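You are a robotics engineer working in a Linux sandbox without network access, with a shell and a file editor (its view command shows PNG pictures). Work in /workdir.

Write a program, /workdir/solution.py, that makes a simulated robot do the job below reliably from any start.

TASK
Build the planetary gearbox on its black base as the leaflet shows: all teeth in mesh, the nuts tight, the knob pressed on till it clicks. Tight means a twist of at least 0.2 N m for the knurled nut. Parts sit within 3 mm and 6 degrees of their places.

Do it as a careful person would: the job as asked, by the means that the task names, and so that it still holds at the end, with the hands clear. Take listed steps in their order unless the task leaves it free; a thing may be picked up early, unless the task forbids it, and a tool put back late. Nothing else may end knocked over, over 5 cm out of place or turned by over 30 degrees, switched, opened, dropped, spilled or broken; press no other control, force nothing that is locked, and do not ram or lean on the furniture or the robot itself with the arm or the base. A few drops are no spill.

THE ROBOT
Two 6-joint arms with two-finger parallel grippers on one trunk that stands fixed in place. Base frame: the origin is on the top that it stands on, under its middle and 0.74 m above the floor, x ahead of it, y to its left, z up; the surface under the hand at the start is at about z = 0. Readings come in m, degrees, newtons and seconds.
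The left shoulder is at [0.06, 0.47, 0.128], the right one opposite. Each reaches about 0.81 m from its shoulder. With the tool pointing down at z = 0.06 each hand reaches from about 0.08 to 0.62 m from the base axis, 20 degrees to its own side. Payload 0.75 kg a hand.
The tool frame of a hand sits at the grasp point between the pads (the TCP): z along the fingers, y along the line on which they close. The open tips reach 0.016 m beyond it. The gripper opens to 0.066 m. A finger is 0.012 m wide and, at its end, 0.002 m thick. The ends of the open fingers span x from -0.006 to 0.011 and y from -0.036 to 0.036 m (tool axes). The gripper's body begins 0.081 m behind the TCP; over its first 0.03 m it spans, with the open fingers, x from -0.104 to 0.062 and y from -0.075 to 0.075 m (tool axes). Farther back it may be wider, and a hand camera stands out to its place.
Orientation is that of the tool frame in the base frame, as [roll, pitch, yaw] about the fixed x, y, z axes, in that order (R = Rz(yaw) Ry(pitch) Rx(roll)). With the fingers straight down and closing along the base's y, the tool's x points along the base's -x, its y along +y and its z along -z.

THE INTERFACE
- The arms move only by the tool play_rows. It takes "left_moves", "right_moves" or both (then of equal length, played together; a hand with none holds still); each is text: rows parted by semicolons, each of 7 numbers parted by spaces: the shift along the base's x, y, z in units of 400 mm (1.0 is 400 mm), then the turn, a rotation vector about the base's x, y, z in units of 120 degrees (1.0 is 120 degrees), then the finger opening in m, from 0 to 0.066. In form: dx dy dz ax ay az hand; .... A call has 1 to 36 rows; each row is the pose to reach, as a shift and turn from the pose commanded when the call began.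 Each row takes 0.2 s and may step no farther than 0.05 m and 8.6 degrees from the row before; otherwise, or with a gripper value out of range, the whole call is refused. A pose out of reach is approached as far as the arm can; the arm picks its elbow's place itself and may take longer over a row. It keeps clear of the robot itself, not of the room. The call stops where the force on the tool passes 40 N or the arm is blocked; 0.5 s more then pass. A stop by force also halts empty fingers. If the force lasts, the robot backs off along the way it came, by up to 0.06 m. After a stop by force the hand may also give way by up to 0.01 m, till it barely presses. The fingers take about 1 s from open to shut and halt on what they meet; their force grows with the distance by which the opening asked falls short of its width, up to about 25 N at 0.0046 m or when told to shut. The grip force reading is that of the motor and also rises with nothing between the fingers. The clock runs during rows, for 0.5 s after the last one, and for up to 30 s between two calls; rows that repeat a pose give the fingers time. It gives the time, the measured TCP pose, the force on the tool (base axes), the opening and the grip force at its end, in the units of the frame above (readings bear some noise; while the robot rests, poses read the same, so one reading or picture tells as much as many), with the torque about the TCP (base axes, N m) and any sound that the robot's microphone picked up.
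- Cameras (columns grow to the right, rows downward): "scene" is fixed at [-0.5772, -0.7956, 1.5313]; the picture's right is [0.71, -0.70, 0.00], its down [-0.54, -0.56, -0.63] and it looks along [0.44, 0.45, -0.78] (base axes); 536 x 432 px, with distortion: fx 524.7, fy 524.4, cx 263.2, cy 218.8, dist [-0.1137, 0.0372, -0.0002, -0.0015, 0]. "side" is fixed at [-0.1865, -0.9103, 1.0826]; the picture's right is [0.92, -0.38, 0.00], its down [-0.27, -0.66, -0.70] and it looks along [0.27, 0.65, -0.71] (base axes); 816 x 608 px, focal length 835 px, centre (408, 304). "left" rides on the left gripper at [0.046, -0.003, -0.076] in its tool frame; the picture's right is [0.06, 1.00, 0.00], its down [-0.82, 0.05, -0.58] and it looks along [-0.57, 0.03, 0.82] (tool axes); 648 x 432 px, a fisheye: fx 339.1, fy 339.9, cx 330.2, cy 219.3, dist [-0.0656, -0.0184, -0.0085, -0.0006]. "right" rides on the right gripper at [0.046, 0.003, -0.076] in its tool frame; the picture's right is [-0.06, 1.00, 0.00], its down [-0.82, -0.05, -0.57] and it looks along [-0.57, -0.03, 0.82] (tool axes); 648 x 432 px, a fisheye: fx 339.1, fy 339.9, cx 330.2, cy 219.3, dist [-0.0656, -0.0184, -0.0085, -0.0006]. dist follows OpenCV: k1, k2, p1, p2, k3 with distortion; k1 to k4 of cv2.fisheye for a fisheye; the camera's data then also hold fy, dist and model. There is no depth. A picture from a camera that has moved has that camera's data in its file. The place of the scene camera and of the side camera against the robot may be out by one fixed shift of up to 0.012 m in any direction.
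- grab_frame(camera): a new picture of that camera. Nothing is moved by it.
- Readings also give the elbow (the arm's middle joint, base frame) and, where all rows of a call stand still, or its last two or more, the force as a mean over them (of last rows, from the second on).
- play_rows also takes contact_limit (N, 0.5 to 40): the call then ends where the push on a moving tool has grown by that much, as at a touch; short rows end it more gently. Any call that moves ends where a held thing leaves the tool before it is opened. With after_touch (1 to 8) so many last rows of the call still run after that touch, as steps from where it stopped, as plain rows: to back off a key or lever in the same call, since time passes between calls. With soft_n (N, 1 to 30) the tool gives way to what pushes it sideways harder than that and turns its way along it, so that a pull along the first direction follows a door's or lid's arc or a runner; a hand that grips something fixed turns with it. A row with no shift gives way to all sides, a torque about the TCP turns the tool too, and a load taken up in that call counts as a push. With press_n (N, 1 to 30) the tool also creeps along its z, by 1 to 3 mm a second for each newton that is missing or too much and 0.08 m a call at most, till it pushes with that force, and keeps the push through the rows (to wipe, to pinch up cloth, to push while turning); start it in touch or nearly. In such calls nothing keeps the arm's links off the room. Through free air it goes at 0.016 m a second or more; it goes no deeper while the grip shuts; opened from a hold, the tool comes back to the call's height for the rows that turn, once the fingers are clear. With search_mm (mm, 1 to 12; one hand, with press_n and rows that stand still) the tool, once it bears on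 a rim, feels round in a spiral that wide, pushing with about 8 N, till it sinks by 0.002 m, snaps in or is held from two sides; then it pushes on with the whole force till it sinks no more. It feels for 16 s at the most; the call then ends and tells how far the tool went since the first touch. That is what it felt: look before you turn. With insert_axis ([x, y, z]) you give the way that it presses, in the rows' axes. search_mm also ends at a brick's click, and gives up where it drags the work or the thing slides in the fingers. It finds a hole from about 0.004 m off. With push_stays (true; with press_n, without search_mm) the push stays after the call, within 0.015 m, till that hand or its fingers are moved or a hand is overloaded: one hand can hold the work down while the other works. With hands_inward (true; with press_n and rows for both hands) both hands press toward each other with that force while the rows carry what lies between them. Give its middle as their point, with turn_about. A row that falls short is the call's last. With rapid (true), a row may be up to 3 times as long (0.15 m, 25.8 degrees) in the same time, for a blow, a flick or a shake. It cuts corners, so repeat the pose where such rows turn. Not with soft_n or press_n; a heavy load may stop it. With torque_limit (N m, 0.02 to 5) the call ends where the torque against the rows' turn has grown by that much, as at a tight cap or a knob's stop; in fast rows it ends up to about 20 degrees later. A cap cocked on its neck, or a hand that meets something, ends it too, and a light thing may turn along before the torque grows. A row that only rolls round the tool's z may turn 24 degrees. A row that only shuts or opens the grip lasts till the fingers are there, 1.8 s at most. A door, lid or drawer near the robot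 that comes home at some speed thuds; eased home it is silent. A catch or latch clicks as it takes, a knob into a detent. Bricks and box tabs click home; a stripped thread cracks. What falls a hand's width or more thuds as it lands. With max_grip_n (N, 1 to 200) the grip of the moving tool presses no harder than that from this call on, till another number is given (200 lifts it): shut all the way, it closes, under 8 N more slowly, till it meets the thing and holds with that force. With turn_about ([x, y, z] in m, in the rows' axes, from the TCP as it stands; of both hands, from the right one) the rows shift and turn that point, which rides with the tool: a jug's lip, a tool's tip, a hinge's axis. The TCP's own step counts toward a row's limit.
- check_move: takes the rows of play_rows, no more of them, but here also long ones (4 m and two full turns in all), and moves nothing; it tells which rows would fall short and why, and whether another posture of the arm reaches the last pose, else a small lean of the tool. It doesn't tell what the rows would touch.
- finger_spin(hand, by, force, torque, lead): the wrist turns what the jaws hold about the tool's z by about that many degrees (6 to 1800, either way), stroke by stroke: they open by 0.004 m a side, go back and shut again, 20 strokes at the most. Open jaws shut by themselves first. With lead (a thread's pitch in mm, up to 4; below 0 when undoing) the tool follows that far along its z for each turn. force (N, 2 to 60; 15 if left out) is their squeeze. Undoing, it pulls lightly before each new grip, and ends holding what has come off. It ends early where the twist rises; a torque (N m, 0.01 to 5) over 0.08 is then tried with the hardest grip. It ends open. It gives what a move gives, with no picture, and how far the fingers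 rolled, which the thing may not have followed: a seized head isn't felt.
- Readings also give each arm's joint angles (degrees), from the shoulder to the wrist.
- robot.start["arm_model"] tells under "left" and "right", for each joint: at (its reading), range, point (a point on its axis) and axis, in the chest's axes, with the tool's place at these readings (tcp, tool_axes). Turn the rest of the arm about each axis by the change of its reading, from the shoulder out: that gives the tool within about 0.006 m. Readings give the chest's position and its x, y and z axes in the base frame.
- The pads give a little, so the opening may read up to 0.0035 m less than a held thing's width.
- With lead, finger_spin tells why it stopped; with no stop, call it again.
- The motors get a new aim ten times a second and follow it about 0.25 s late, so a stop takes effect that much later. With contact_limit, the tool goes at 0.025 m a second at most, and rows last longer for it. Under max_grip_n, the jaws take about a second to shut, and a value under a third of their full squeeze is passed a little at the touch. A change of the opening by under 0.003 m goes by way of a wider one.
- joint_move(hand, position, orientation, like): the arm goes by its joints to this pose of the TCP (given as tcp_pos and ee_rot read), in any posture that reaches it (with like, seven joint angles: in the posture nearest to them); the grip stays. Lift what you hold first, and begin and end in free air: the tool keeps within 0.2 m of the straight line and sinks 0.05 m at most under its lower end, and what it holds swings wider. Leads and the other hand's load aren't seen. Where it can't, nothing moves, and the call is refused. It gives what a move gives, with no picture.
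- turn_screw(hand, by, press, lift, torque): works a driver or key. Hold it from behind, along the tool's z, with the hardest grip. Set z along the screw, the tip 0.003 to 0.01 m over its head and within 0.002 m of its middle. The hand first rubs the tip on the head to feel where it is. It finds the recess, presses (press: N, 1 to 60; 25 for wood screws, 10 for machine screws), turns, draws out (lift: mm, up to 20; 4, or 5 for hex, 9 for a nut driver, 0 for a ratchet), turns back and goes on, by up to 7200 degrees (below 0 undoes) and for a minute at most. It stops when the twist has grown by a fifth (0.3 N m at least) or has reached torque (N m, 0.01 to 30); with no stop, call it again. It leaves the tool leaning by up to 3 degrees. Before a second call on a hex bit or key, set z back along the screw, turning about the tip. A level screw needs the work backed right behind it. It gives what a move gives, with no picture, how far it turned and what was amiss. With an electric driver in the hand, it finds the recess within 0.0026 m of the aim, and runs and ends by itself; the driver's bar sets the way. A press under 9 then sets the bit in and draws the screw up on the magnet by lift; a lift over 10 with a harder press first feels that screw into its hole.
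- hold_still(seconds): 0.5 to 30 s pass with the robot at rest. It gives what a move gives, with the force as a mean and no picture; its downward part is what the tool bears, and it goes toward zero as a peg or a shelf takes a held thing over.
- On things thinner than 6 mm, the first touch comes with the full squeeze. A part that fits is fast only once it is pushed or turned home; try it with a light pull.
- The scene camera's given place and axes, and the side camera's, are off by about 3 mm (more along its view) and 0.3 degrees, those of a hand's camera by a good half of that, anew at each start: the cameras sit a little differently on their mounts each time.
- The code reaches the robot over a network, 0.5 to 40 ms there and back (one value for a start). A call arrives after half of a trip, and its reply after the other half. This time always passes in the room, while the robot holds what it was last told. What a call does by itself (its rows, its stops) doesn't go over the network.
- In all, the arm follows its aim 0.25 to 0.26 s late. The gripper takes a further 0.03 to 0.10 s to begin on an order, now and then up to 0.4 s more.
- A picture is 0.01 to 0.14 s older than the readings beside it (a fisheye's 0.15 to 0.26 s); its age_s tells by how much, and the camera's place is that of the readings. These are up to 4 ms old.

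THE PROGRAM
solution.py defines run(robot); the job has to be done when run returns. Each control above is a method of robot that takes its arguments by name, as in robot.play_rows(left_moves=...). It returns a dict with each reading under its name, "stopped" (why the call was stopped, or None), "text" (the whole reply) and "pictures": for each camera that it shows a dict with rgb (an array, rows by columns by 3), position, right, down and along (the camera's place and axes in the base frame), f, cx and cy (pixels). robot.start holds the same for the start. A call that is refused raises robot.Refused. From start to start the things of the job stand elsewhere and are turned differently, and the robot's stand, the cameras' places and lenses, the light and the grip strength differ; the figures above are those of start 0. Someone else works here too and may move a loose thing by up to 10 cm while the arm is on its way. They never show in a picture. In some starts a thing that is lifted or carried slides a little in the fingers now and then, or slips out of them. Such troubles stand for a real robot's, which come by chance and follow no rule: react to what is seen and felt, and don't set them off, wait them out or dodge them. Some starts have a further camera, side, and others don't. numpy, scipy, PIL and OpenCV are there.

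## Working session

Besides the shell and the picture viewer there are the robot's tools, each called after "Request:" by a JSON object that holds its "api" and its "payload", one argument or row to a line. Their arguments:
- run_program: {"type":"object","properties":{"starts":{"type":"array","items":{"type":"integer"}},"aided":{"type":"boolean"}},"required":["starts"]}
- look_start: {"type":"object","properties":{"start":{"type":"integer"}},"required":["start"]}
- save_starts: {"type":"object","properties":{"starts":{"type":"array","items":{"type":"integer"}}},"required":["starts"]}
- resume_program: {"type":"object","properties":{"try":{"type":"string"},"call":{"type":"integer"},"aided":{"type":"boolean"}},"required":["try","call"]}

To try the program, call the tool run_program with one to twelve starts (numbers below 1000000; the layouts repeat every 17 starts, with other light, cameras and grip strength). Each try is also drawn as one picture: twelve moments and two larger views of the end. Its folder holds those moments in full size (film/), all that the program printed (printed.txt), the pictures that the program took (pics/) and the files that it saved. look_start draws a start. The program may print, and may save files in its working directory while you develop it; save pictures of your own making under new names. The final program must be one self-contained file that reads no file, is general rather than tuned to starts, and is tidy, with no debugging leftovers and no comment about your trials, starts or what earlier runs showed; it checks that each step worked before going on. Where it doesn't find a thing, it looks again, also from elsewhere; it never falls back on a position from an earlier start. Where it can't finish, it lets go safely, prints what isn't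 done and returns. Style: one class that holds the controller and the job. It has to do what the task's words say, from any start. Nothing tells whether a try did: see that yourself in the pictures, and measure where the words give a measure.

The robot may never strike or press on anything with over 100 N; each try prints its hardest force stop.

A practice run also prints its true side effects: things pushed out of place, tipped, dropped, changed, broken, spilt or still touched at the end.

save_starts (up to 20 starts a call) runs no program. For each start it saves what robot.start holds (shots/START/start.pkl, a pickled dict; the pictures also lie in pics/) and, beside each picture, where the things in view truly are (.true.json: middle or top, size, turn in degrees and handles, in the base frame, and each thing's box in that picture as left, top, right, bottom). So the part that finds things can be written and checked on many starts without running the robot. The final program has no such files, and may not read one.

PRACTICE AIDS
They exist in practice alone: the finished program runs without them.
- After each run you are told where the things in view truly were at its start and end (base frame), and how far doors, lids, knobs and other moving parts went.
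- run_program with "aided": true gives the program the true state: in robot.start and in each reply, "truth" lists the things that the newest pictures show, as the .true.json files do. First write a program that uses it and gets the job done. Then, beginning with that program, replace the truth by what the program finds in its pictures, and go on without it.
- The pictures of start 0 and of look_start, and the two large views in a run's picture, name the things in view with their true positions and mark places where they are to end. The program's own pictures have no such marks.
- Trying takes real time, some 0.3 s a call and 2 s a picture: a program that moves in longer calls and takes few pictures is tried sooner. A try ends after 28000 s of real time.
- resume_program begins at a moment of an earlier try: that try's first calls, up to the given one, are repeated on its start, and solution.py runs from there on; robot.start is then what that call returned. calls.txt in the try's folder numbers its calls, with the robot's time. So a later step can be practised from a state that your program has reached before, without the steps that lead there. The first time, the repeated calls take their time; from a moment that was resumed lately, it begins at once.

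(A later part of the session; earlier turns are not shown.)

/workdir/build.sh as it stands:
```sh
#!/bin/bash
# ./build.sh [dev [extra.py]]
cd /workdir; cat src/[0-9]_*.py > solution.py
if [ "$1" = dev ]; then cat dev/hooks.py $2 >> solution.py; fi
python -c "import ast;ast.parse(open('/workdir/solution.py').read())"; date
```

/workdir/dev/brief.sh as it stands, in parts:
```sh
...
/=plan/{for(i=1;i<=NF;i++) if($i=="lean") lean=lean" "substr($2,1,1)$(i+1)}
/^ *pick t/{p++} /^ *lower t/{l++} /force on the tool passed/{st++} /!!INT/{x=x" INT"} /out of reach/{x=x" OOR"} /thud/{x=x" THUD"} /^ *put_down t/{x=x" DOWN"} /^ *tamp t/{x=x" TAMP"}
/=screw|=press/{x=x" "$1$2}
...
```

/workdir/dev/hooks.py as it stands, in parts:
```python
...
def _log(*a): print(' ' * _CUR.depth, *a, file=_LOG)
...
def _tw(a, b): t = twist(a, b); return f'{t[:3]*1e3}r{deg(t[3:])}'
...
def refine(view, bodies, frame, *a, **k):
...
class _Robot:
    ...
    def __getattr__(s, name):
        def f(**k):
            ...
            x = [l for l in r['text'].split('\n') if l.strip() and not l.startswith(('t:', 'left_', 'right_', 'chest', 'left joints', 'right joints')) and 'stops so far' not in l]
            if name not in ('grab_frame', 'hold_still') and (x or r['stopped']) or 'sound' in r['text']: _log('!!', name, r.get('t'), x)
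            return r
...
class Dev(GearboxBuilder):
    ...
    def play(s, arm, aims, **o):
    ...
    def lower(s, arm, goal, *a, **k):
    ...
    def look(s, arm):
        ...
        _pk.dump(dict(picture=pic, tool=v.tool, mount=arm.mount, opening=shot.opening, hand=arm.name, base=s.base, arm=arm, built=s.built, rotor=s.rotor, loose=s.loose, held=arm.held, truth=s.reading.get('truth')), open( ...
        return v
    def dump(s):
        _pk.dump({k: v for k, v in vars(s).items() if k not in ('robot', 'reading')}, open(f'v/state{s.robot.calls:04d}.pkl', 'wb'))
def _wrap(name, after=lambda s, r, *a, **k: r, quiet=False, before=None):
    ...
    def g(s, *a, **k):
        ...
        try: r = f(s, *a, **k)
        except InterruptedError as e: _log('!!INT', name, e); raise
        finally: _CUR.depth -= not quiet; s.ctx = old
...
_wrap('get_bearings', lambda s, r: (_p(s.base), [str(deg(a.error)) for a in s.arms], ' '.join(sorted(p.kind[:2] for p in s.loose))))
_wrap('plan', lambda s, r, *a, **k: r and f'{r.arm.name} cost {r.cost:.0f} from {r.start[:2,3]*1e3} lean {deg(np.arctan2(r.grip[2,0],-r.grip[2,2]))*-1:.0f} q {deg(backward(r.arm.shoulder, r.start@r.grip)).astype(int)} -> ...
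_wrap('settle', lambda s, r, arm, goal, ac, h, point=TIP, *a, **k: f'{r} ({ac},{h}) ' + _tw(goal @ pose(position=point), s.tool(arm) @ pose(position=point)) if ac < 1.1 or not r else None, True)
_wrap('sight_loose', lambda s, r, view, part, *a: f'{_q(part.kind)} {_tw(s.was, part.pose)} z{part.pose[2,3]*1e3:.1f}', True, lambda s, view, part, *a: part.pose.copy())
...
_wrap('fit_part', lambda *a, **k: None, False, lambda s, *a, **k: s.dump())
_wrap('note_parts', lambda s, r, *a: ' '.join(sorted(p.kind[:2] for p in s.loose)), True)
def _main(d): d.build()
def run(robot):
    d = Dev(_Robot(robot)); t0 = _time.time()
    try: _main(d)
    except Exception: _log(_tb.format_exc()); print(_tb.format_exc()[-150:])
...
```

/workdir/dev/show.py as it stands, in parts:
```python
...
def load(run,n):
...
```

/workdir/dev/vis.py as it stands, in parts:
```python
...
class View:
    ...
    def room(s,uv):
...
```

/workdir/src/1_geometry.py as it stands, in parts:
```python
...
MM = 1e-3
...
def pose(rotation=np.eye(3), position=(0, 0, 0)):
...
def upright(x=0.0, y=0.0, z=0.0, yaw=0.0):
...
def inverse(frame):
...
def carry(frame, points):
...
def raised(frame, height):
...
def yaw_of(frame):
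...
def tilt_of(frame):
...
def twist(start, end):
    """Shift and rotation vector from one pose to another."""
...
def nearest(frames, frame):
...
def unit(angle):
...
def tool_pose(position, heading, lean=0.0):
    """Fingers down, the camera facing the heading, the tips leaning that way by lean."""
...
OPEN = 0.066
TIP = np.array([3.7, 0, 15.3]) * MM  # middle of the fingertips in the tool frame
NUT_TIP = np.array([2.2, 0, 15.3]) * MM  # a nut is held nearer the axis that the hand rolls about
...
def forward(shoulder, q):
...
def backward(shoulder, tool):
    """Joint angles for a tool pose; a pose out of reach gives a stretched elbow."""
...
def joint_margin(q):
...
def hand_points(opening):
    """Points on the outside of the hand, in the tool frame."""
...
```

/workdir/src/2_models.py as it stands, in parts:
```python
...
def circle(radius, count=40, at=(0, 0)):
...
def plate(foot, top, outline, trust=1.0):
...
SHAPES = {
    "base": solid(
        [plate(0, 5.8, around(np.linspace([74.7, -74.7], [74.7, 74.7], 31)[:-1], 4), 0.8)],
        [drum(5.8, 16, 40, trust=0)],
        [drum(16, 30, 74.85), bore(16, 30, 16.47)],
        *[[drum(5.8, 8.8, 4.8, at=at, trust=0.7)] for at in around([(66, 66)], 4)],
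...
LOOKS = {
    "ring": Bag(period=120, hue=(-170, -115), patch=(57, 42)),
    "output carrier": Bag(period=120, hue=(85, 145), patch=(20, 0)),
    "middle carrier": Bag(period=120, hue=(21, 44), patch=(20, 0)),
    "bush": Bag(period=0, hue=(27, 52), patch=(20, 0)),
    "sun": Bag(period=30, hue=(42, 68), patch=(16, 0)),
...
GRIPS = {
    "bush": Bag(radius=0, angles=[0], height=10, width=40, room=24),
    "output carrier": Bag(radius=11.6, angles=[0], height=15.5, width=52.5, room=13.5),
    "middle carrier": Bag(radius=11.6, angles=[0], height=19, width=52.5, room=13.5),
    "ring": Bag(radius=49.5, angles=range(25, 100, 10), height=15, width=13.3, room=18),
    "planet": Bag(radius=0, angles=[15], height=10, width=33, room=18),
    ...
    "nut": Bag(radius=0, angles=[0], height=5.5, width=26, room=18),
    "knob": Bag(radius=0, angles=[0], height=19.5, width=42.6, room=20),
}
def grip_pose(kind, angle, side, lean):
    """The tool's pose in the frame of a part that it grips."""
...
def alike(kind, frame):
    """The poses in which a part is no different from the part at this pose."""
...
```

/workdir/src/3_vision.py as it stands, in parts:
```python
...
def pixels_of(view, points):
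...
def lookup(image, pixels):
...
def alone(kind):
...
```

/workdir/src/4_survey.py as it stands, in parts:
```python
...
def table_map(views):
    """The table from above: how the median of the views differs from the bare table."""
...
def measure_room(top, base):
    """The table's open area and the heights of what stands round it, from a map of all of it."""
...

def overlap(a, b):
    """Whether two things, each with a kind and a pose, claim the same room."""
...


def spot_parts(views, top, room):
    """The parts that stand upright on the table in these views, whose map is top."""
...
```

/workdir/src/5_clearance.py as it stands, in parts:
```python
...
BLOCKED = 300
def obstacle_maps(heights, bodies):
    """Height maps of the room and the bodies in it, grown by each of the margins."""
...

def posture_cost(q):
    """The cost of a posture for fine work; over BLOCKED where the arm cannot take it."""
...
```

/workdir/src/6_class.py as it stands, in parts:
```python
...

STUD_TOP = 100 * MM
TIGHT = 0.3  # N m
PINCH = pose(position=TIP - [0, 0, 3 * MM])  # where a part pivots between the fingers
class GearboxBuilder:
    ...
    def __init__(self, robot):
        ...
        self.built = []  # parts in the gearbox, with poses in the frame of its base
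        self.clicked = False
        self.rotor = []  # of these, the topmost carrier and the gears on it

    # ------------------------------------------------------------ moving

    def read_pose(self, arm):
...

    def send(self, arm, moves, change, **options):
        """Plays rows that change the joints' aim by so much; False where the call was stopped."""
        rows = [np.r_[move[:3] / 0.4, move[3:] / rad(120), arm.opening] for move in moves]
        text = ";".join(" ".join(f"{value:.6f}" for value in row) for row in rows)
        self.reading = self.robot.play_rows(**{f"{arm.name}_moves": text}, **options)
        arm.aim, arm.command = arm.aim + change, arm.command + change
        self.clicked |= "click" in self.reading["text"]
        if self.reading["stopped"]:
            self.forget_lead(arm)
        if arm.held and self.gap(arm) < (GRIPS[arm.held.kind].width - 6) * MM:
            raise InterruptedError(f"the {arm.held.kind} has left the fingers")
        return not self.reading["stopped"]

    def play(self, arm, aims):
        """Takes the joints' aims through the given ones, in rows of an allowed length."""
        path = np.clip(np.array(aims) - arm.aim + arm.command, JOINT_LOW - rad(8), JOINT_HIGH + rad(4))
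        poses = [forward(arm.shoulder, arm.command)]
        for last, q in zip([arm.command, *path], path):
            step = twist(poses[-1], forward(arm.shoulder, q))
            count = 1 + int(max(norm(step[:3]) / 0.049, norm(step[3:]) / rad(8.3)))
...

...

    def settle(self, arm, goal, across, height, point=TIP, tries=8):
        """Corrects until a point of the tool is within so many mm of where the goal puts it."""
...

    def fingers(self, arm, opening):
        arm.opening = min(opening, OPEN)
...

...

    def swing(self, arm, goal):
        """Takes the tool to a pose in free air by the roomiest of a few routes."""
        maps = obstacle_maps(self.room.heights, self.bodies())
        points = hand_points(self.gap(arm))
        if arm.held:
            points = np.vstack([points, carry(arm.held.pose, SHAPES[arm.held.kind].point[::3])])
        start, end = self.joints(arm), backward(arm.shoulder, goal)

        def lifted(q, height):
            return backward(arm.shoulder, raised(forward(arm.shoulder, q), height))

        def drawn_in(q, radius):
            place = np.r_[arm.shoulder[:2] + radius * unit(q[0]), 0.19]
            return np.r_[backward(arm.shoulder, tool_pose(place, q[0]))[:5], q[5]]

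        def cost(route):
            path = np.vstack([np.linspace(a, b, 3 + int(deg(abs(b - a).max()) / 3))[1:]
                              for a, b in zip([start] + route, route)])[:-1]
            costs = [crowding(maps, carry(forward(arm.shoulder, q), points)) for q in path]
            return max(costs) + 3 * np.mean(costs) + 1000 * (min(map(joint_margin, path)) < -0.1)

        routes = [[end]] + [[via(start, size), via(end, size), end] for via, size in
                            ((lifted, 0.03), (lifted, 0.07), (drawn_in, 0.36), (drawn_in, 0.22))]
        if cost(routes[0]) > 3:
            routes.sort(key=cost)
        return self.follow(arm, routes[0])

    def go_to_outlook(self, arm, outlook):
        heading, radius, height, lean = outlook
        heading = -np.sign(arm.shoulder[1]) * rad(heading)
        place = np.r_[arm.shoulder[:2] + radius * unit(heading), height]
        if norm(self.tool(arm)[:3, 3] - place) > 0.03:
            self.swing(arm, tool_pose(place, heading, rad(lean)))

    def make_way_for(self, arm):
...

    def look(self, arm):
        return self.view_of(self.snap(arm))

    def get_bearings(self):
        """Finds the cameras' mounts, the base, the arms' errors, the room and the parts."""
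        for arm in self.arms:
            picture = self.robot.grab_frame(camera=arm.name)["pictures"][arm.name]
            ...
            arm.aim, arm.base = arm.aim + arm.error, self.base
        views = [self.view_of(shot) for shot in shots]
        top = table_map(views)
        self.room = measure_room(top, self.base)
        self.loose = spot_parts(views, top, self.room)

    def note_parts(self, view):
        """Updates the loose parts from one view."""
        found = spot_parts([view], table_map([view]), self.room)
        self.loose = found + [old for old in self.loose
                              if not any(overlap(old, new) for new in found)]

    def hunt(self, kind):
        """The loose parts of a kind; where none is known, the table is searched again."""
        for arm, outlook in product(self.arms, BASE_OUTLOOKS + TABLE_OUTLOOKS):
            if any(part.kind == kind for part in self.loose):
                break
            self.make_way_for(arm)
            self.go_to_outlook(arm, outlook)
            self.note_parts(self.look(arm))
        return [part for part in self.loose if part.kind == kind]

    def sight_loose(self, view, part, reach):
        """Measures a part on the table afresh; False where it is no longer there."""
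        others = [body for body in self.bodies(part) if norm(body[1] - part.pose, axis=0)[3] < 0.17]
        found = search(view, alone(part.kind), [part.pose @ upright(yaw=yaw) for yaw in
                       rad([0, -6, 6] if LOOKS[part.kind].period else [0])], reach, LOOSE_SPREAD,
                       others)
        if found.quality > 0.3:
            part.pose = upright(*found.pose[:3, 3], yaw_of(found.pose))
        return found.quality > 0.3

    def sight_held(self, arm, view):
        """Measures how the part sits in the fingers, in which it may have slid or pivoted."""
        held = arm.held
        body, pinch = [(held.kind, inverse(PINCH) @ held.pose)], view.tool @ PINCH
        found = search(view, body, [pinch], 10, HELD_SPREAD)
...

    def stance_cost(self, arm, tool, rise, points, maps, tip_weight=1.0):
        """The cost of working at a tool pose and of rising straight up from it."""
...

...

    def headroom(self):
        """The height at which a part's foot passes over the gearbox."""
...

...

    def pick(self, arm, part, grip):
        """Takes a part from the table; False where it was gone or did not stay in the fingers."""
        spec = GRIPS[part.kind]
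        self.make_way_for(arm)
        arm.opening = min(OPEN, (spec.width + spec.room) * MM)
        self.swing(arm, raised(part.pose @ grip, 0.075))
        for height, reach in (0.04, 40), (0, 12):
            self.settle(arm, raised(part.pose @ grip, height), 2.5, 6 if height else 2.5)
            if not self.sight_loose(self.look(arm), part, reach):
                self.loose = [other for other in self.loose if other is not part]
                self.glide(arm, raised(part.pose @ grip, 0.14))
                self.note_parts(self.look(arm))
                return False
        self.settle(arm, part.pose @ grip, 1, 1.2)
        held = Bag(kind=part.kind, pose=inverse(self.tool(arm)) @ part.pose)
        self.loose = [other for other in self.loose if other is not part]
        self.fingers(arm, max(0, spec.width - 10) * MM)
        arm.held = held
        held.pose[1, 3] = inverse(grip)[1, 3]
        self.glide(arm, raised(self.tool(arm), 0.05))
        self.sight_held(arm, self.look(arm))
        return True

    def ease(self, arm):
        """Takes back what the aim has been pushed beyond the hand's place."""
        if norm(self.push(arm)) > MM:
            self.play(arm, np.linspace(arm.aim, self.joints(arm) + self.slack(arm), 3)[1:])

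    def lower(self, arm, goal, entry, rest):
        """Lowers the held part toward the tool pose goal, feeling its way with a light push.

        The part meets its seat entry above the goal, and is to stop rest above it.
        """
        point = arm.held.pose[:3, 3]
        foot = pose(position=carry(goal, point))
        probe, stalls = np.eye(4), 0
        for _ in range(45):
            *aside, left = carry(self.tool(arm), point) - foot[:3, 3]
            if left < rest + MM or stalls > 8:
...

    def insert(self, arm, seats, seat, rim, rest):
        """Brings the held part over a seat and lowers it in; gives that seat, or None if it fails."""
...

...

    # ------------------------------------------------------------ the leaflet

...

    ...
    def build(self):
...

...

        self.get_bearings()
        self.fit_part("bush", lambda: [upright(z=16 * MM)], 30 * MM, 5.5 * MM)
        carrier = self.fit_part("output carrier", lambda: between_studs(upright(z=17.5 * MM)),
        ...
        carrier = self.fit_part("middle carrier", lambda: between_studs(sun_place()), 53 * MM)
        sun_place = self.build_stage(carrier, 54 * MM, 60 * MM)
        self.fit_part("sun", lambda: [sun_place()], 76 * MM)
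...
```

```bash
cd /workdir && python - <<'E'
s=open('src/5_clearance.py').read()
a=s.index('def posture_cost')
s=s[:a]+'''def tip_crowding(bodies, points):
    """The cost of fingertips being within a few millimetres of the bodies."""
    reach = np.vstack([circle(radius * MM, 8) for radius in (1, 2.5, 4)])
    probes = (points[:, None] + np.c_[reach, np.zeros(len(reach))]).reshape(-1, 3)
    return 0.6 * sum(under_top(kind, frame, probes).sum() for kind, frame in bodies
                     if frame[2, 3] + SHAPES[kind].height > points[:, 2].min())


def posture_cost(q):
    """The cost of a posture for fine work; over BLOCKED where the arm cannot take it."""
    margin = deg(joint_margin(q))
    stretch = max(0, 48 - deg(q[2]))
    flanks = np.array([(0, 42, -26), (0, -42, -26), (0, 28, -112), (0, -28, -112)]) * MM
    off_shoulder = min(norm(carry(forward(0, q), flanks)[:, :2], axis=1) / MM - [133, 133, 148, 148])
    return (1000 * (margin < 0) + 2 * max(0, 10 - margin) + 0.03 * stretch ** 2
            + 0.4 * max(0, 14 - off_shoulder) ** 2 + 1.5 * abs(q[5]) + 2 * abs(q[3]))


'''
open('src/5_clearance.py','w').write(s)

s=open('src/4_survey.py').read()
a=s.index('def overlap'); b=s.index('def spot_parts')
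s=s[:a]+'''def under_top(kind, frame, points):
    """Which of the points lie under the top of a part."""
    shape, points = SHAPES[kind], carry(inverse(frame), points)
    return points[:, 2] < lookup(shape.high, points[:, :2] / shape.cell + shape.half)


def overlap(a, b):
    """Whether two things, each with a kind and a pose, claim the same room."""
    small, large = sorted((a, b), key=lambda thing: SHAPES[thing.kind].radius)
    probes = carry(small.pose, np.c_[circle(8 * MM, 8), np.zeros(8)])
    return (norm(a.pose[:2, 3] - b.pose[:2, 3]) < 0.022
            or under_top(large.kind, large.pose, probes).any())


'''+s[b:]
open('src/4_survey.py','w').write(s)

s=open('src/6_class.py').read()
def rep(start,end,new):
    global s
    a=s.index(start); b=s.index(end,a+10) if end else len(s)
    s=s[:a]+new+s[b:]
rep('    def send(self','    def play(self','''    def send(self, arm, moves, change, **options):
        """Plays rows that change the joints' aim by so much; False where they were cut short."""
        rows = [np.r_[move[:3] / 0.4, move[3:] / rad(120), arm.opening] for move in moves]
        text = ";".join(" ".join(f"{value:.6f}" for value in row) for row in rows)
        self.reading = self.robot.play_rows(**{f"{arm.name}_moves": text}, **options)
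        arm.aim, arm.command = arm.aim + change, arm.command + change
        self.clicked |= any(sound in self.reading["text"] for sound in ("click", "snap"))
        cut_short = self.reading["stopped"] or "out of reach" in self.reading["text"]
        if cut_short:
            self.forget_lead(arm)
        self.check_grip(arm)
        return not cut_short

    def check_grip(self, arm):
        if arm.held and self.gap(arm) < (GRIPS[arm.held.kind].width - 6) * MM:
            kind, arm.held = arm.held.kind, None
            raise InterruptedError(f"the {kind} is not between the fingers")

''')
rep('    def settle(self','    def fingers(self','''    def settle(self, arm, goal, across, height):
        """Corrects until the fingertips are within so many mm of where the goal puts them."""
        halts = 0
        for attempt in range(9):
            miss = twist(self.tool(arm) @ pose(position=TIP), goal @ pose(position=TIP))
            if attempt == 8 or halts == 2 or (
                    norm(miss[:2]) < across * MM and abs(miss[2]) < height * MM
                    and norm(miss[3:]) < rad(0.4 + 0.4 * across)):
                break
            halts += not self.glide(arm, goal, 0.3)
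        if norm(miss[:2]) > (across + 4) * MM or abs(miss[2]) > (height + 7) * MM:
            raise InterruptedError(f"the {arm.name} hand does not get to its place")

''')
rep('    def swing(self','    def go_to_outlook','''    def swing(self, arm, goal):
        """Takes the tool to a pose in free air, by a wider way where the first is barred."""
        for detour in range(3):
            if self.follow(arm, self.route(arm, goal, detour), 1 - 0.3 * detour):
                return
        raise InterruptedError(f"the way of the {arm.name} hand is barred")

    def route(self, arm, goal, detour):
        """Joint waypoints of the roomiest of a few ways to a pose."""
        maps = obstacle_maps(self.room.heights, self.bodies())
        points = hand_points(self.gap(arm))
        if arm.held:
            points = np.vstack([points, carry(arm.held.pose, SHAPES[arm.held.kind].point[::3])])
        start, end = self.joints(arm), backward(arm.shoulder, goal)

        def lifted(q, height):
            return backward(arm.shoulder, raised(forward(arm.shoulder, q), height))

        def drawn_in(q, radius):
            place = np.r_[arm.shoulder[:2] + radius * unit(q[0]), 0.19 + 0.02 * detour]
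            return np.r_[backward(arm.shoulder, tool_pose(place, q[0]))[:5], q[5]]

        def cost(route):
            path = np.vstack([np.linspace(a, b, 3 + int(deg(abs(b - a).max()) / 3))[1:]
                              for a, b in zip([start] + route, route)])[:-1]
            costs = [crowding(maps, carry(forward(arm.shoulder, q), points)) for q in path]
            return max(costs) + 3 * np.mean(costs) + 1000 * (min(map(joint_margin, path)) < -0.1)

        routes = [[end]] + [[via(start, size), via(end, size), end] for via, size in
                            ((lifted, 0.03), (lifted, 0.07), (drawn_in, 0.36), (drawn_in, 0.22))]
        routes = routes[2 * detour:]
        return routes[0] if cost(routes[0]) <= 3 else min(routes, key=cost)

''')
rep('    def look(self','    def get_bearings','''    def look(self, arm):
        view = self.view_of(self.snap(arm))
        self.check_grip(arm)
        return view

''')
rep('        views = [self.view_of(shot) for shot in shots]','    def sight_loose','''        views = [self.view_of(shot) for shot in shots]
        self.room = measure_room(table_map(views), self.base)
        self.loose = self.parts_in(views)

    def parts_in(self, views):
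        """The loose parts that the views show beside the gearbox."""
        hull = carry(self.base, plate(0, self.headroom() - 0.02, circle(0.07)).corners.reshape(-1, 3))
        for view in views if self.built else []:
            cv2.fillConvexPoly(view.clear, cv2.convexHull(pixels_of(view, hull).astype("i4")), 0)
        return spot_parts(views, table_map(views), self.room)

    def look_for(self, arm, kind):
        """Notes the parts of a kind that this hand's camera shows."""
        for part in self.parts_in([self.look(arm)]):
            if (part.kind == kind and part.quality > 0.4
                    and not any(overlap(part, known) for known in self.loose)):
                self.loose.append(part)

    def hunt(self, kind):
        """The loose parts of a kind; where none is known, the whole table is searched again."""
        for shift in 0, 15, -15:
            if any(part.kind == kind for part in self.loose):
                break
            views = []
            for arm, (heading, *rest) in product(self.arms, BASE_OUTLOOKS + TABLE_OUTLOOKS):
                self.make_way_for(arm)
                self.go_to_outlook(arm, (heading + shift, *rest))
                views.append(self.look(arm))
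            self.loose = self.parts_in(views)
        parts = [part for part in self.loose if part.kind == kind]
        if not parts:
            raise RuntimeError(f"no {kind} is to be found")
        return parts

''')
rep('    def stance_cost','    def headroom','''    def stance_cost(self, arm, tool, rise, points, maps):
        """The cost of working at a tool pose and of rising straight up from it."""
        cost = max(posture_cost(backward(arm.shoulder, raised(tool, z)) - arm.error)
                   for z in (0, rise))
        return cost if cost > BLOCKED else cost + crowding(maps, carry(tool, points))

    def best_seat(self, arm, step, seats, grip, maps):
        """The cost of the seat that is easiest to serve with this grip, and that seat."""
        points, costs = hand_points((GRIPS[step.kind].width + 4) * MM), []
        tips = points[:, 2] > -0.01
        gearbox = self.bodies()[:1 + len(self.built)]
        for seat in seats:
            tool = raised(self.base @ seat @ grip, step.rest)
            cost = self.stance_cost(arm, tool, self.headroom() - seat[2, 3], points[~tips], maps)
            costs.append(cost + (cost < BLOCKED and tip_crowding(gearbox, carry(tool, points[tips]))))
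        return min(costs), seats[np.argmin(costs)]

    def plan(self, step, parts, failed):
        """The easiest way to bring one of the parts to a seat, unlike the ways that failed."""
        spec = GRIPS[step.kind]
        maps = obstacle_maps(self.room.heights, self.bodies())
        options = []
        for arm, angle, side, lean in product(self.arms, spec.angles,
                                              (1, -1) if LOOKS[step.kind].period == 120 else (1,),
                                              (0, 8, -8, 16, -16, 24, -24, 32)):
            grip = grip_pose(step.kind, rad(angle), side, rad(lean))
            cost, _ = self.best_seat(arm, step, step.seats(), grip, maps)
            options.append(Bag(arm=arm, grip=grip, cost=cost + 0.45 * abs(lean) + 0.1 * lean))
        options.sort(key=lambda option: option.cost)
        best, points = Bag(cost=np.inf), hand_points((spec.width + spec.room) * MM)
        for part in parts:
            maps = obstacle_maps(self.room.heights, self.bodies(part))
            for option, start in product(options, alike(step.kind, part.pose)):
                if option.cost > best.cost:
                    break
                tool = start @ option.grip
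                cost = (option.cost + self.stance_cost(option.arm, tool, 0.06, points, maps)
                        + 500 * max(0, 0.42 - part.quality)
                        + 40 * sum(norm(twist(way.tool, tool) * [20, 20, 20, 2, 2, 1]) < 0.5
                                   for way in failed))
                if cost < best.cost:
                    best = Bag(arm=option.arm, grip=option.grip, cost=cost, part=part, tool=tool)
        if best.cost > BLOCKED:
            raise RuntimeError(f"the {step.kind} cannot be reached")
        best.part.pose = best.tool @ inverse(best.grip)
        return best

''')
rep('    def pick(self','    def ease','''    def pick(self, arm, part, grip):
        """Takes a part from the table, measuring it afresh on the way down."""
        spec = GRIPS[part.kind]
        self.make_way_for(arm)
        arm.opening = min(OPEN, (spec.width + spec.room) * MM)
        self.swing(arm, raised(part.pose @ grip, 0.075))
        for height, reach in (0.04, 40), (0, 12):
            self.settle(arm, raised(part.pose @ grip, height), 2.5, 6 if height else 2.5)
            if not self.sight_loose(self.look(arm), part, reach):
                self.loose = [other for other in self.loose if other is not part]
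                raise InterruptedError(f"the {part.kind} is not where it was")
        self.grasp(arm, part, grip)
        self.glide(arm, raised(self.tool(arm), 0.05))
        self.sight_held(arm, self.look(arm))

    def grasp(self, arm, part, grip):
        self.settle(arm, part.pose @ grip, 1, 1.2)
        held = Bag(kind=part.kind, pose=inverse(self.tool(arm)) @ part.pose)
        held.pose[1, 3] = inverse(grip)[1, 3]
        self.loose = [other for other in self.loose if other is not part]
        self.fingers(arm, max(0, GRIPS[part.kind].width - 10) * MM)
        arm.held = held
        self.check_grip(arm)

    def put_back(self, way):
        """Stands the held part where it was taken from."""
        arm = way.arm
        self.rise(arm, self.headroom() - (self.tool(arm) @ arm.held.pose)[2, 3])
        tool = way.part.pose @ inverse(arm.held.pose)
        if posture_cost(backward(arm.shoulder, tool)) > BLOCKED:
            tool = way.part.pose @ way.grip
        self.swing(arm, raised(tool, 0.06))
        self.glide(arm, raised(tool, 8 * MM), 0.3)
        self.glide(arm, tool, 0.2)
        self.loose.append(way.part)
        self.release(arm)

''')
rep('    def insert(self','    # ------------------------------------------------------------ the leaflet','''    def carry_over(self, arm, step):
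        """Brings the held part over the seat that suits the way it is held; gives that seat."""
        grip = inverse(arm.held.pose)
        cost, seat = self.best_seat(arm, step, step.seats(), grip,
                                    obstacle_maps(self.room.heights, self.bodies()))
        if cost > BLOCKED:
            raise InterruptedError(f"the {step.kind} sits badly in the fingers")
        self.swing(arm, raised(arm.base @ seat @ grip, self.headroom() - seat[2, 3]))
        return seat

    def insert(self, arm, step, seat):
        """Lines the held part up with a seat and lowers it till it is well in; gives the seat."""
        held, maps = arm.held, obstacle_maps(self.room.heights, self.bodies())
        entry = step.rim - seat[2, 3]
        lowered, attempts = False, 0
        for _ in range(11):
            view = self.look(arm)
            self.sight_held(arm, view)
            self.sight_stack(arm, view)
            seat = nearest(step.seats(), seat)
            goal = arm.base @ seat @ inverse(held.pose)
            off = inverse(arm.base @ seat) @ view.tool @ held.pose
            enough = step.rest + 3 * MM if attempts < 2 else min(entry - 4 * MM, 12 * MM)
            if lowered and off[2, 3] < enough and tilt_of(off) < rad(7) and norm(off[:2, 3]) < 3 * MM:
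                return seat
            if lowered:
                self.rise(arm, entry + 9 * MM - off[2, 3])
                lowered = False
            elif self.best_seat(arm, step, [seat], inverse(held.pose), maps)[0] > 2 * BLOCKED:
                break
            elif off[2, 3] > entry + 0.022 or norm(off[:2, 3]) > 5 * MM or tilt_of(off) > rad(4):
                self.settle(arm, raised(goal, max(off[2, 3] - 2 * MM, entry + 0.01)), 2.5, 4)
                self.settle(arm, raised(goal, entry + 0.011), 2, 4)
            else:
                self.lower(arm, goal, entry, step.rest)
                lowered, attempts = True, attempts + 1
        raise InterruptedError(f"the {step.kind} does not go in")

    def screw(self, arm, seat):
        """Runs a nut down its stud, stroke by stroke; True once it bears the twist asked."""
        tips = carry(arm.base @ seat, (0, 0, 5.5 * MM))
        heading = np.arctan2(*(tips - arm.shoulder)[1::-1])
        for lean in range(16):
            stance = tool_pose(tips, heading, rad(lean))
            if backward(arm.shoulder, stance @ pose(position=-NUT_TIP))[2] > rad(45):
                break

        def centre(angle, across, height):
            self.settle(arm, stance @ upright(yaw=angle) @ pose(position=-NUT_TIP), across, height)

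        def stroke(span, step, limit):
            self.fingers(arm, 40 * MM)
            centre(np.clip(yaw_of(inverse(stance) @ self.tool(arm)), -2.7, 2.7), 3.5, 5)
            self.roll(arm, 40 * MM, rad(-span / 2) - self.joints(arm)[5])
            centre(rad(-span / 2), 1.5, 2.5)
            self.play(arm, [self.joints(arm)])
            return self.roll(arm, 16 * MM, rad(span), step, torque_limit=limit)

        arm.held = None
        for count in range(14):
            if not stroke(300, 23 if count < 6 else 10, SNUG) and not stroke(70, 3, TIGHT):
                return True
        return False

    def press(self, arm):
        """Pushes down harder and harder; True once a click is heard."""
        for _ in range(6):
            if self.clicked or not self.glide(arm, raised(self.tool(arm), -6 * MM), 0.2, True):
                break
        self.ease(arm)
        return self.clicked

    def rise(self, arm, height):
        if height > 0:
            self.glide(arm, raised(self.tool(arm), height), 0.3)

    def release(self, arm):
        arm.held = None
        self.fingers(arm, self.gap(arm) + 6 * MM)
        self.rise(arm, max(0.03, self.headroom() + 0.01 - carry(self.tool(arm), TIP)[2]))
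        self.fingers(arm, OPEN)

    def inspect(self, arm, part):
        """Measures the part just put in; gives its pose in the frame of its seat."""
        view = self.look(arm)
        self.sight_stack(arm, view)
        seat, screens = arm.base @ part.pose, self.screens(arm, view, [part])
        fits = [refine(view, alone(part.kind), seat @ upright(z=z), SEATED_SPREAD, screens)
                for z in (0, 0.004, 0.008, 0.012)]
        return inverse(seat) @ max(fits, key=lambda fit: fit.quality).pose

    def mount(self, arm, step, grip):
        """Puts the held part in and makes it fast; takes hold again where it stands proud."""
        seat, rotor = self.carry_over(arm, step), self.rotor
        self.clicked = False
        for attempt in range(3):
            part = Bag(kind=step.kind, pose=self.insert(arm, step, seat))
            fast = (self.screw(arm, part.pose) if step.kind == "nut" else
                    self.press(arm) if step.kind == "knob" else True)
            self.built.append(part)
            self.rotor = ([part] if "carrier" in step.kind else
                          rotor + [part] if step.kind in ("planet", "sun") else rotor)
            self.release(arm)
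            off = self.inspect(arm, part)
            if fast and off[2, 3] < 4.5 * MM:
                if step.kind in ("ring", "cover"):
                    part.pose = part.pose @ upright(*off[:2, 3], 0, yaw_of(off))
                return part
            self.built, self.rotor, seat = self.built[:-1], rotor, part.pose
            if step.kind == "nut" or attempt == 2:
                break
            part.pose = arm.base @ seat @ off
            self.fingers(arm, (GRIPS[step.kind].width + 7) * MM)
            self.settle(arm, raised(part.pose @ grip, 0.02), 1.5, 4)
            self.grasp(arm, part, grip)
        raise RuntimeError(f"the {step.kind} does not come home")

    def fit_part(self, kind, places, rim, rest=1 * MM):
        """Puts a part of a kind into one of places().

        It meets a rim at the given height, and is let go with rest still to sink.
        """
        step = Bag(kind=kind, rim=rim, rest=rest,
                   seats=lambda: [seat for place in places() for seat in alike(kind, place)])
        failed = []
        while len(failed) < 8:
            way = self.way = self.plan(step, self.hunt(kind), failed)
            try:
                self.pick(way.arm, way.part, way.grip)
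                return self.mount(way.arm, step, way.grip)
            except InterruptedError as hitch:
                print(f"Trying again: {hitch}.")
                failed.append(way)
            if way.arm.held:
                self.put_back(way)
            else:
                self.release(way.arm)
                self.look_for(way.arm, kind)
        raise RuntimeError(f"the {kind} could not be put in")

''')
s=s.replace('TIGHT = 0.3  # N m','SNUG, TIGHT = 0.15, 0.3  # twist on a nut, N m')
s=s.replace('30 * MM, 5.5 * MM)','30 * MM, 6 * MM)').replace('54 * MM, 60 * MM)','54 * MM, 59.3 * MM)')
s=s.replace('''        self.clicked = False
        self.rotor = []  # of these, the topmost carrier and the gears on it
''','''        self.rotor = []  # of these, the topmost carrier and the gears on it
        self.way = None  # the plan for the part in work
        self.clicked = False
''')
rep('\n\ndef run(robot)',None,'''
    def stand_down(self):
        """Puts down what is still held and takes both hands clear."""
        if self.way and self.way.arm.held:
            self.put_back(self.way)
        for arm in self.arms:
            if self.tool(arm)[2, 3] < self.headroom():
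                self.release(arm)
            self.go_to_outlook(arm, PARKED)

    def work(self):
        for job in self.build, self.stand_down:
            try:
                job()
            except (RuntimeError, InterruptedError, self.robot.Refused) as trouble:
                print(f"Stopped: {trouble}.")
        left = LEAFLET[len(self.built):]
        print(f"Not fitted: {', '.join(left)}." if left else "The gearbox is built.")


def run(robot):
    GearboxBuilder(robot).work()
''')
s=s.replace('STUD_TOP = 100 * MM\n','''LEAFLET = ["bush", "output carrier", "ring", *["planet"] * 3, "middle carrier", "ring",
           *["planet"] * 3, "sun", "cover", *["nut"] * 3, "knob"]
STUD_TOP = 100 * MM
''')
open('src/6_class.py','w').write(s)
s=open('src/2_models.py').read()
s=s.replace('"bush": Bag(radius=0, angles=[0], height=10,','"bush": Bag(radius=0, angles=[0], height=10.5,').replace('height=19.5, width=42.6, room=20','height=19.5, width=41, room=21')
open('src/2_models.py','w').write(s)

s=open('dev/hooks.py').read()
s=s.replace("        return v\n","        s.check_grip(arm); return v\n")
s=s.replace("""from {r.start[:2,3]*1e3} lean {deg(np.arctan2(r.grip[2,0],-r.grip[2,2]))*-1:.0f} q {deg(backward(r.arm.shoulder, r.start@r.grip)).astype(int)} -> {deg(backward(r.arm.shoulder, s.base@r.seat@r.grip)).astype(int)}'""","""from {r.part.pose[:2,3]*1e3} lean {deg(np.arctan2(r.grip[2,0],-r.grip[2,2]))*-1:.0f} q {deg(backward(r.arm.shoulder, r.tool)).astype(int)}'""")
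s=s.replace("""f'{r} ({ac},{h}) ' + _tw(goal @ pose(position=point), s.tool(arm) @ pose(position=point)) if ac < 1.1 or not r else None""","""_tw(goal @ pose(position=point), s.tool(arm) @ pose(position=point)) if ac < 1.1 else None""")
s=s.replace("_wrap('note_parts',","_wrap('put_back'); _wrap('carry_over', lambda s, r, arm, *a: deg(s.joints(arm)).astype(int), True); _wrap('hunt', lambda s, r, *a: ' '.join(sorted(p.kind[:2] for p in s.loose)) if s.robot.calls > s.was else None, True, lambda s, *a: s.robot.calls)\n_wrap('look_for',")
s=s.replace("def _main(d): d.build()","def _main(d): d.work()")
s=s.replace("_log('!!', name, r.get('t'), x)","_log('!!', name, r.get('t'), ' | '.join(x).replace('; the commanded pose is now the measured one', '').replace(', approached as far as the arm can', '').replace(' (the readings are from after the stop)', ''))")
s=s.replace("or 'sound' in r['text']","or 'heard' in r['text']")
s=s.replace("except InterruptedError as e: _log('!!INT', name, e); raise","except (InterruptedError, RuntimeError) as e:\n            if not hasattr(e, 'told'): _log('!!INT', name, s.reading['t'], e)\n            e.told = 1; raise")
open('dev/hooks.py','w').write(s)
E
sed -i 's/put_down t/put_back t/; s|/!!INT/{x=x" INT"}|/!!INT/{$1="";x=x" <"$0">"}|' dev/brief.sh
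cat > dev/t_plan.py <<'E'
import sys; sys.path.insert(0,'/workdir/dev')
from lib import *
class R: start={}
st=pickle.load(open(sorted(glob.glob(f'/workdir/runs/{sys.argv[1]}/v/state*.pkl'))[0],'rb'))
class P(GearboxBuilder):
    def get_bearings(s): pass
    def fit_part(s,kind,places,rim,rest=MM):
        step=Bag(kind=kind,rim=rim,rest=rest,seats=lambda:[x for p in places() for x in alike(kind,p)]); t=time.time()
        w=s.plan(step,s.hunt(kind),[]); c,seat=s.best_seat(w.arm,step,step.seats(),w.grip,obstacle_maps(s.room.heights,s.bodies()))
        print(kind[:6],w.arm.name[0],int(w.cost),int(c),'lean',int(round(-deg(np.arctan2(w.grip[2,0],-w.grip[2,2])))),deg(backward(w.arm.shoulder,w.tool)).astype(int),deg(backward(w.arm.shoulder,s.base@seat@w.grip)).astype(int),'%.1fs'%(time.time()-t))
        s.loose=[p for p in s.loose if p is not w.part]; part=Bag(kind=kind,pose=seat); s.built.append(part)
        s.rotor=[part] if 'carrier' in kind else s.rotor+[part] if kind in('planet','sun') else s.rotor
        return part
d=P(R()); vars(d).update(st); d.build()
E
python dev/t_plan.py 015_start12; ./build.sh dev
```

```text
bush r 9 2 lean 8 [67 49 51  1 71 -8] [55 30 81 -1 59 12] 0.3s
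output l 14 11 lean -8 [-84   8 121   3  57  20] [-62  46  53   4  73 146] 0.2s
ring r 1 0 lean 0 [ 32  12 113   0  53   0] [ 60  29  80   0  70 -34] 0.5s
planet r 4 4 lean 0 [75 35 76  0 67 -3] [55 41 57  0 80 -4] 0.6s
planet r 5 4 lean 0 [ 80  19 104   0  55  -9] [57 31 76  0 72 58] 0.6s
planet r 8 5 lean -8 [ 17 -15 150   1  52   8] [ 55  34  70  -7  77 -62] 0.4s
middle r 2 0 lean 0 [ 40  35  74   0  69 -57] [ 56  33  71   0  75 -32] 0.2s
ring l 5 1 lean 8 [-22  -1 134   0  39   4] [-64  40  55  -4  76  31] 0.4s
planet r 8 4 lean -8 [ 53 -16 151   1  52  10] [54 33 68  6 82 54] 0.4s
planet l 13 8 lean -16 [-51  -4 141  -2  59  -5] [ -53   42   53  -15   77 -110] 0.3s
planet l 21 3 lean 24 [-44  54  45 -14  60  38] [-62  39  60   0  55  -2] 0.2s
sun r 0 0 lean 0 [ 88  -1 129   0  51   7] [55 33 65  0 81 -4] 0.2s
cover l 12 6 lean -16 [-45  42  66   8  85  29] [ -58   38   56   -8   70 -146] 0.5s
nut r 1 0 lean 0 [ 54  11 117   0  50 -35] [54 19 87  0 73 -4] 0.8s
nut l 17 0 lean 8 [-52  36  77  -7  62  55] [-62  29  71   0  70  -1] 0.7s
nut r 55 3 lean -24 [ 10  50  54  20  60 122] [ 59  40  55 -24  83 -87] 0.4s
knob l 9 0 lean 16 [-45  42  64   0  57  -1] [-62  38  52   0  73  -1] 0.3s
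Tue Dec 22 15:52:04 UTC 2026
```

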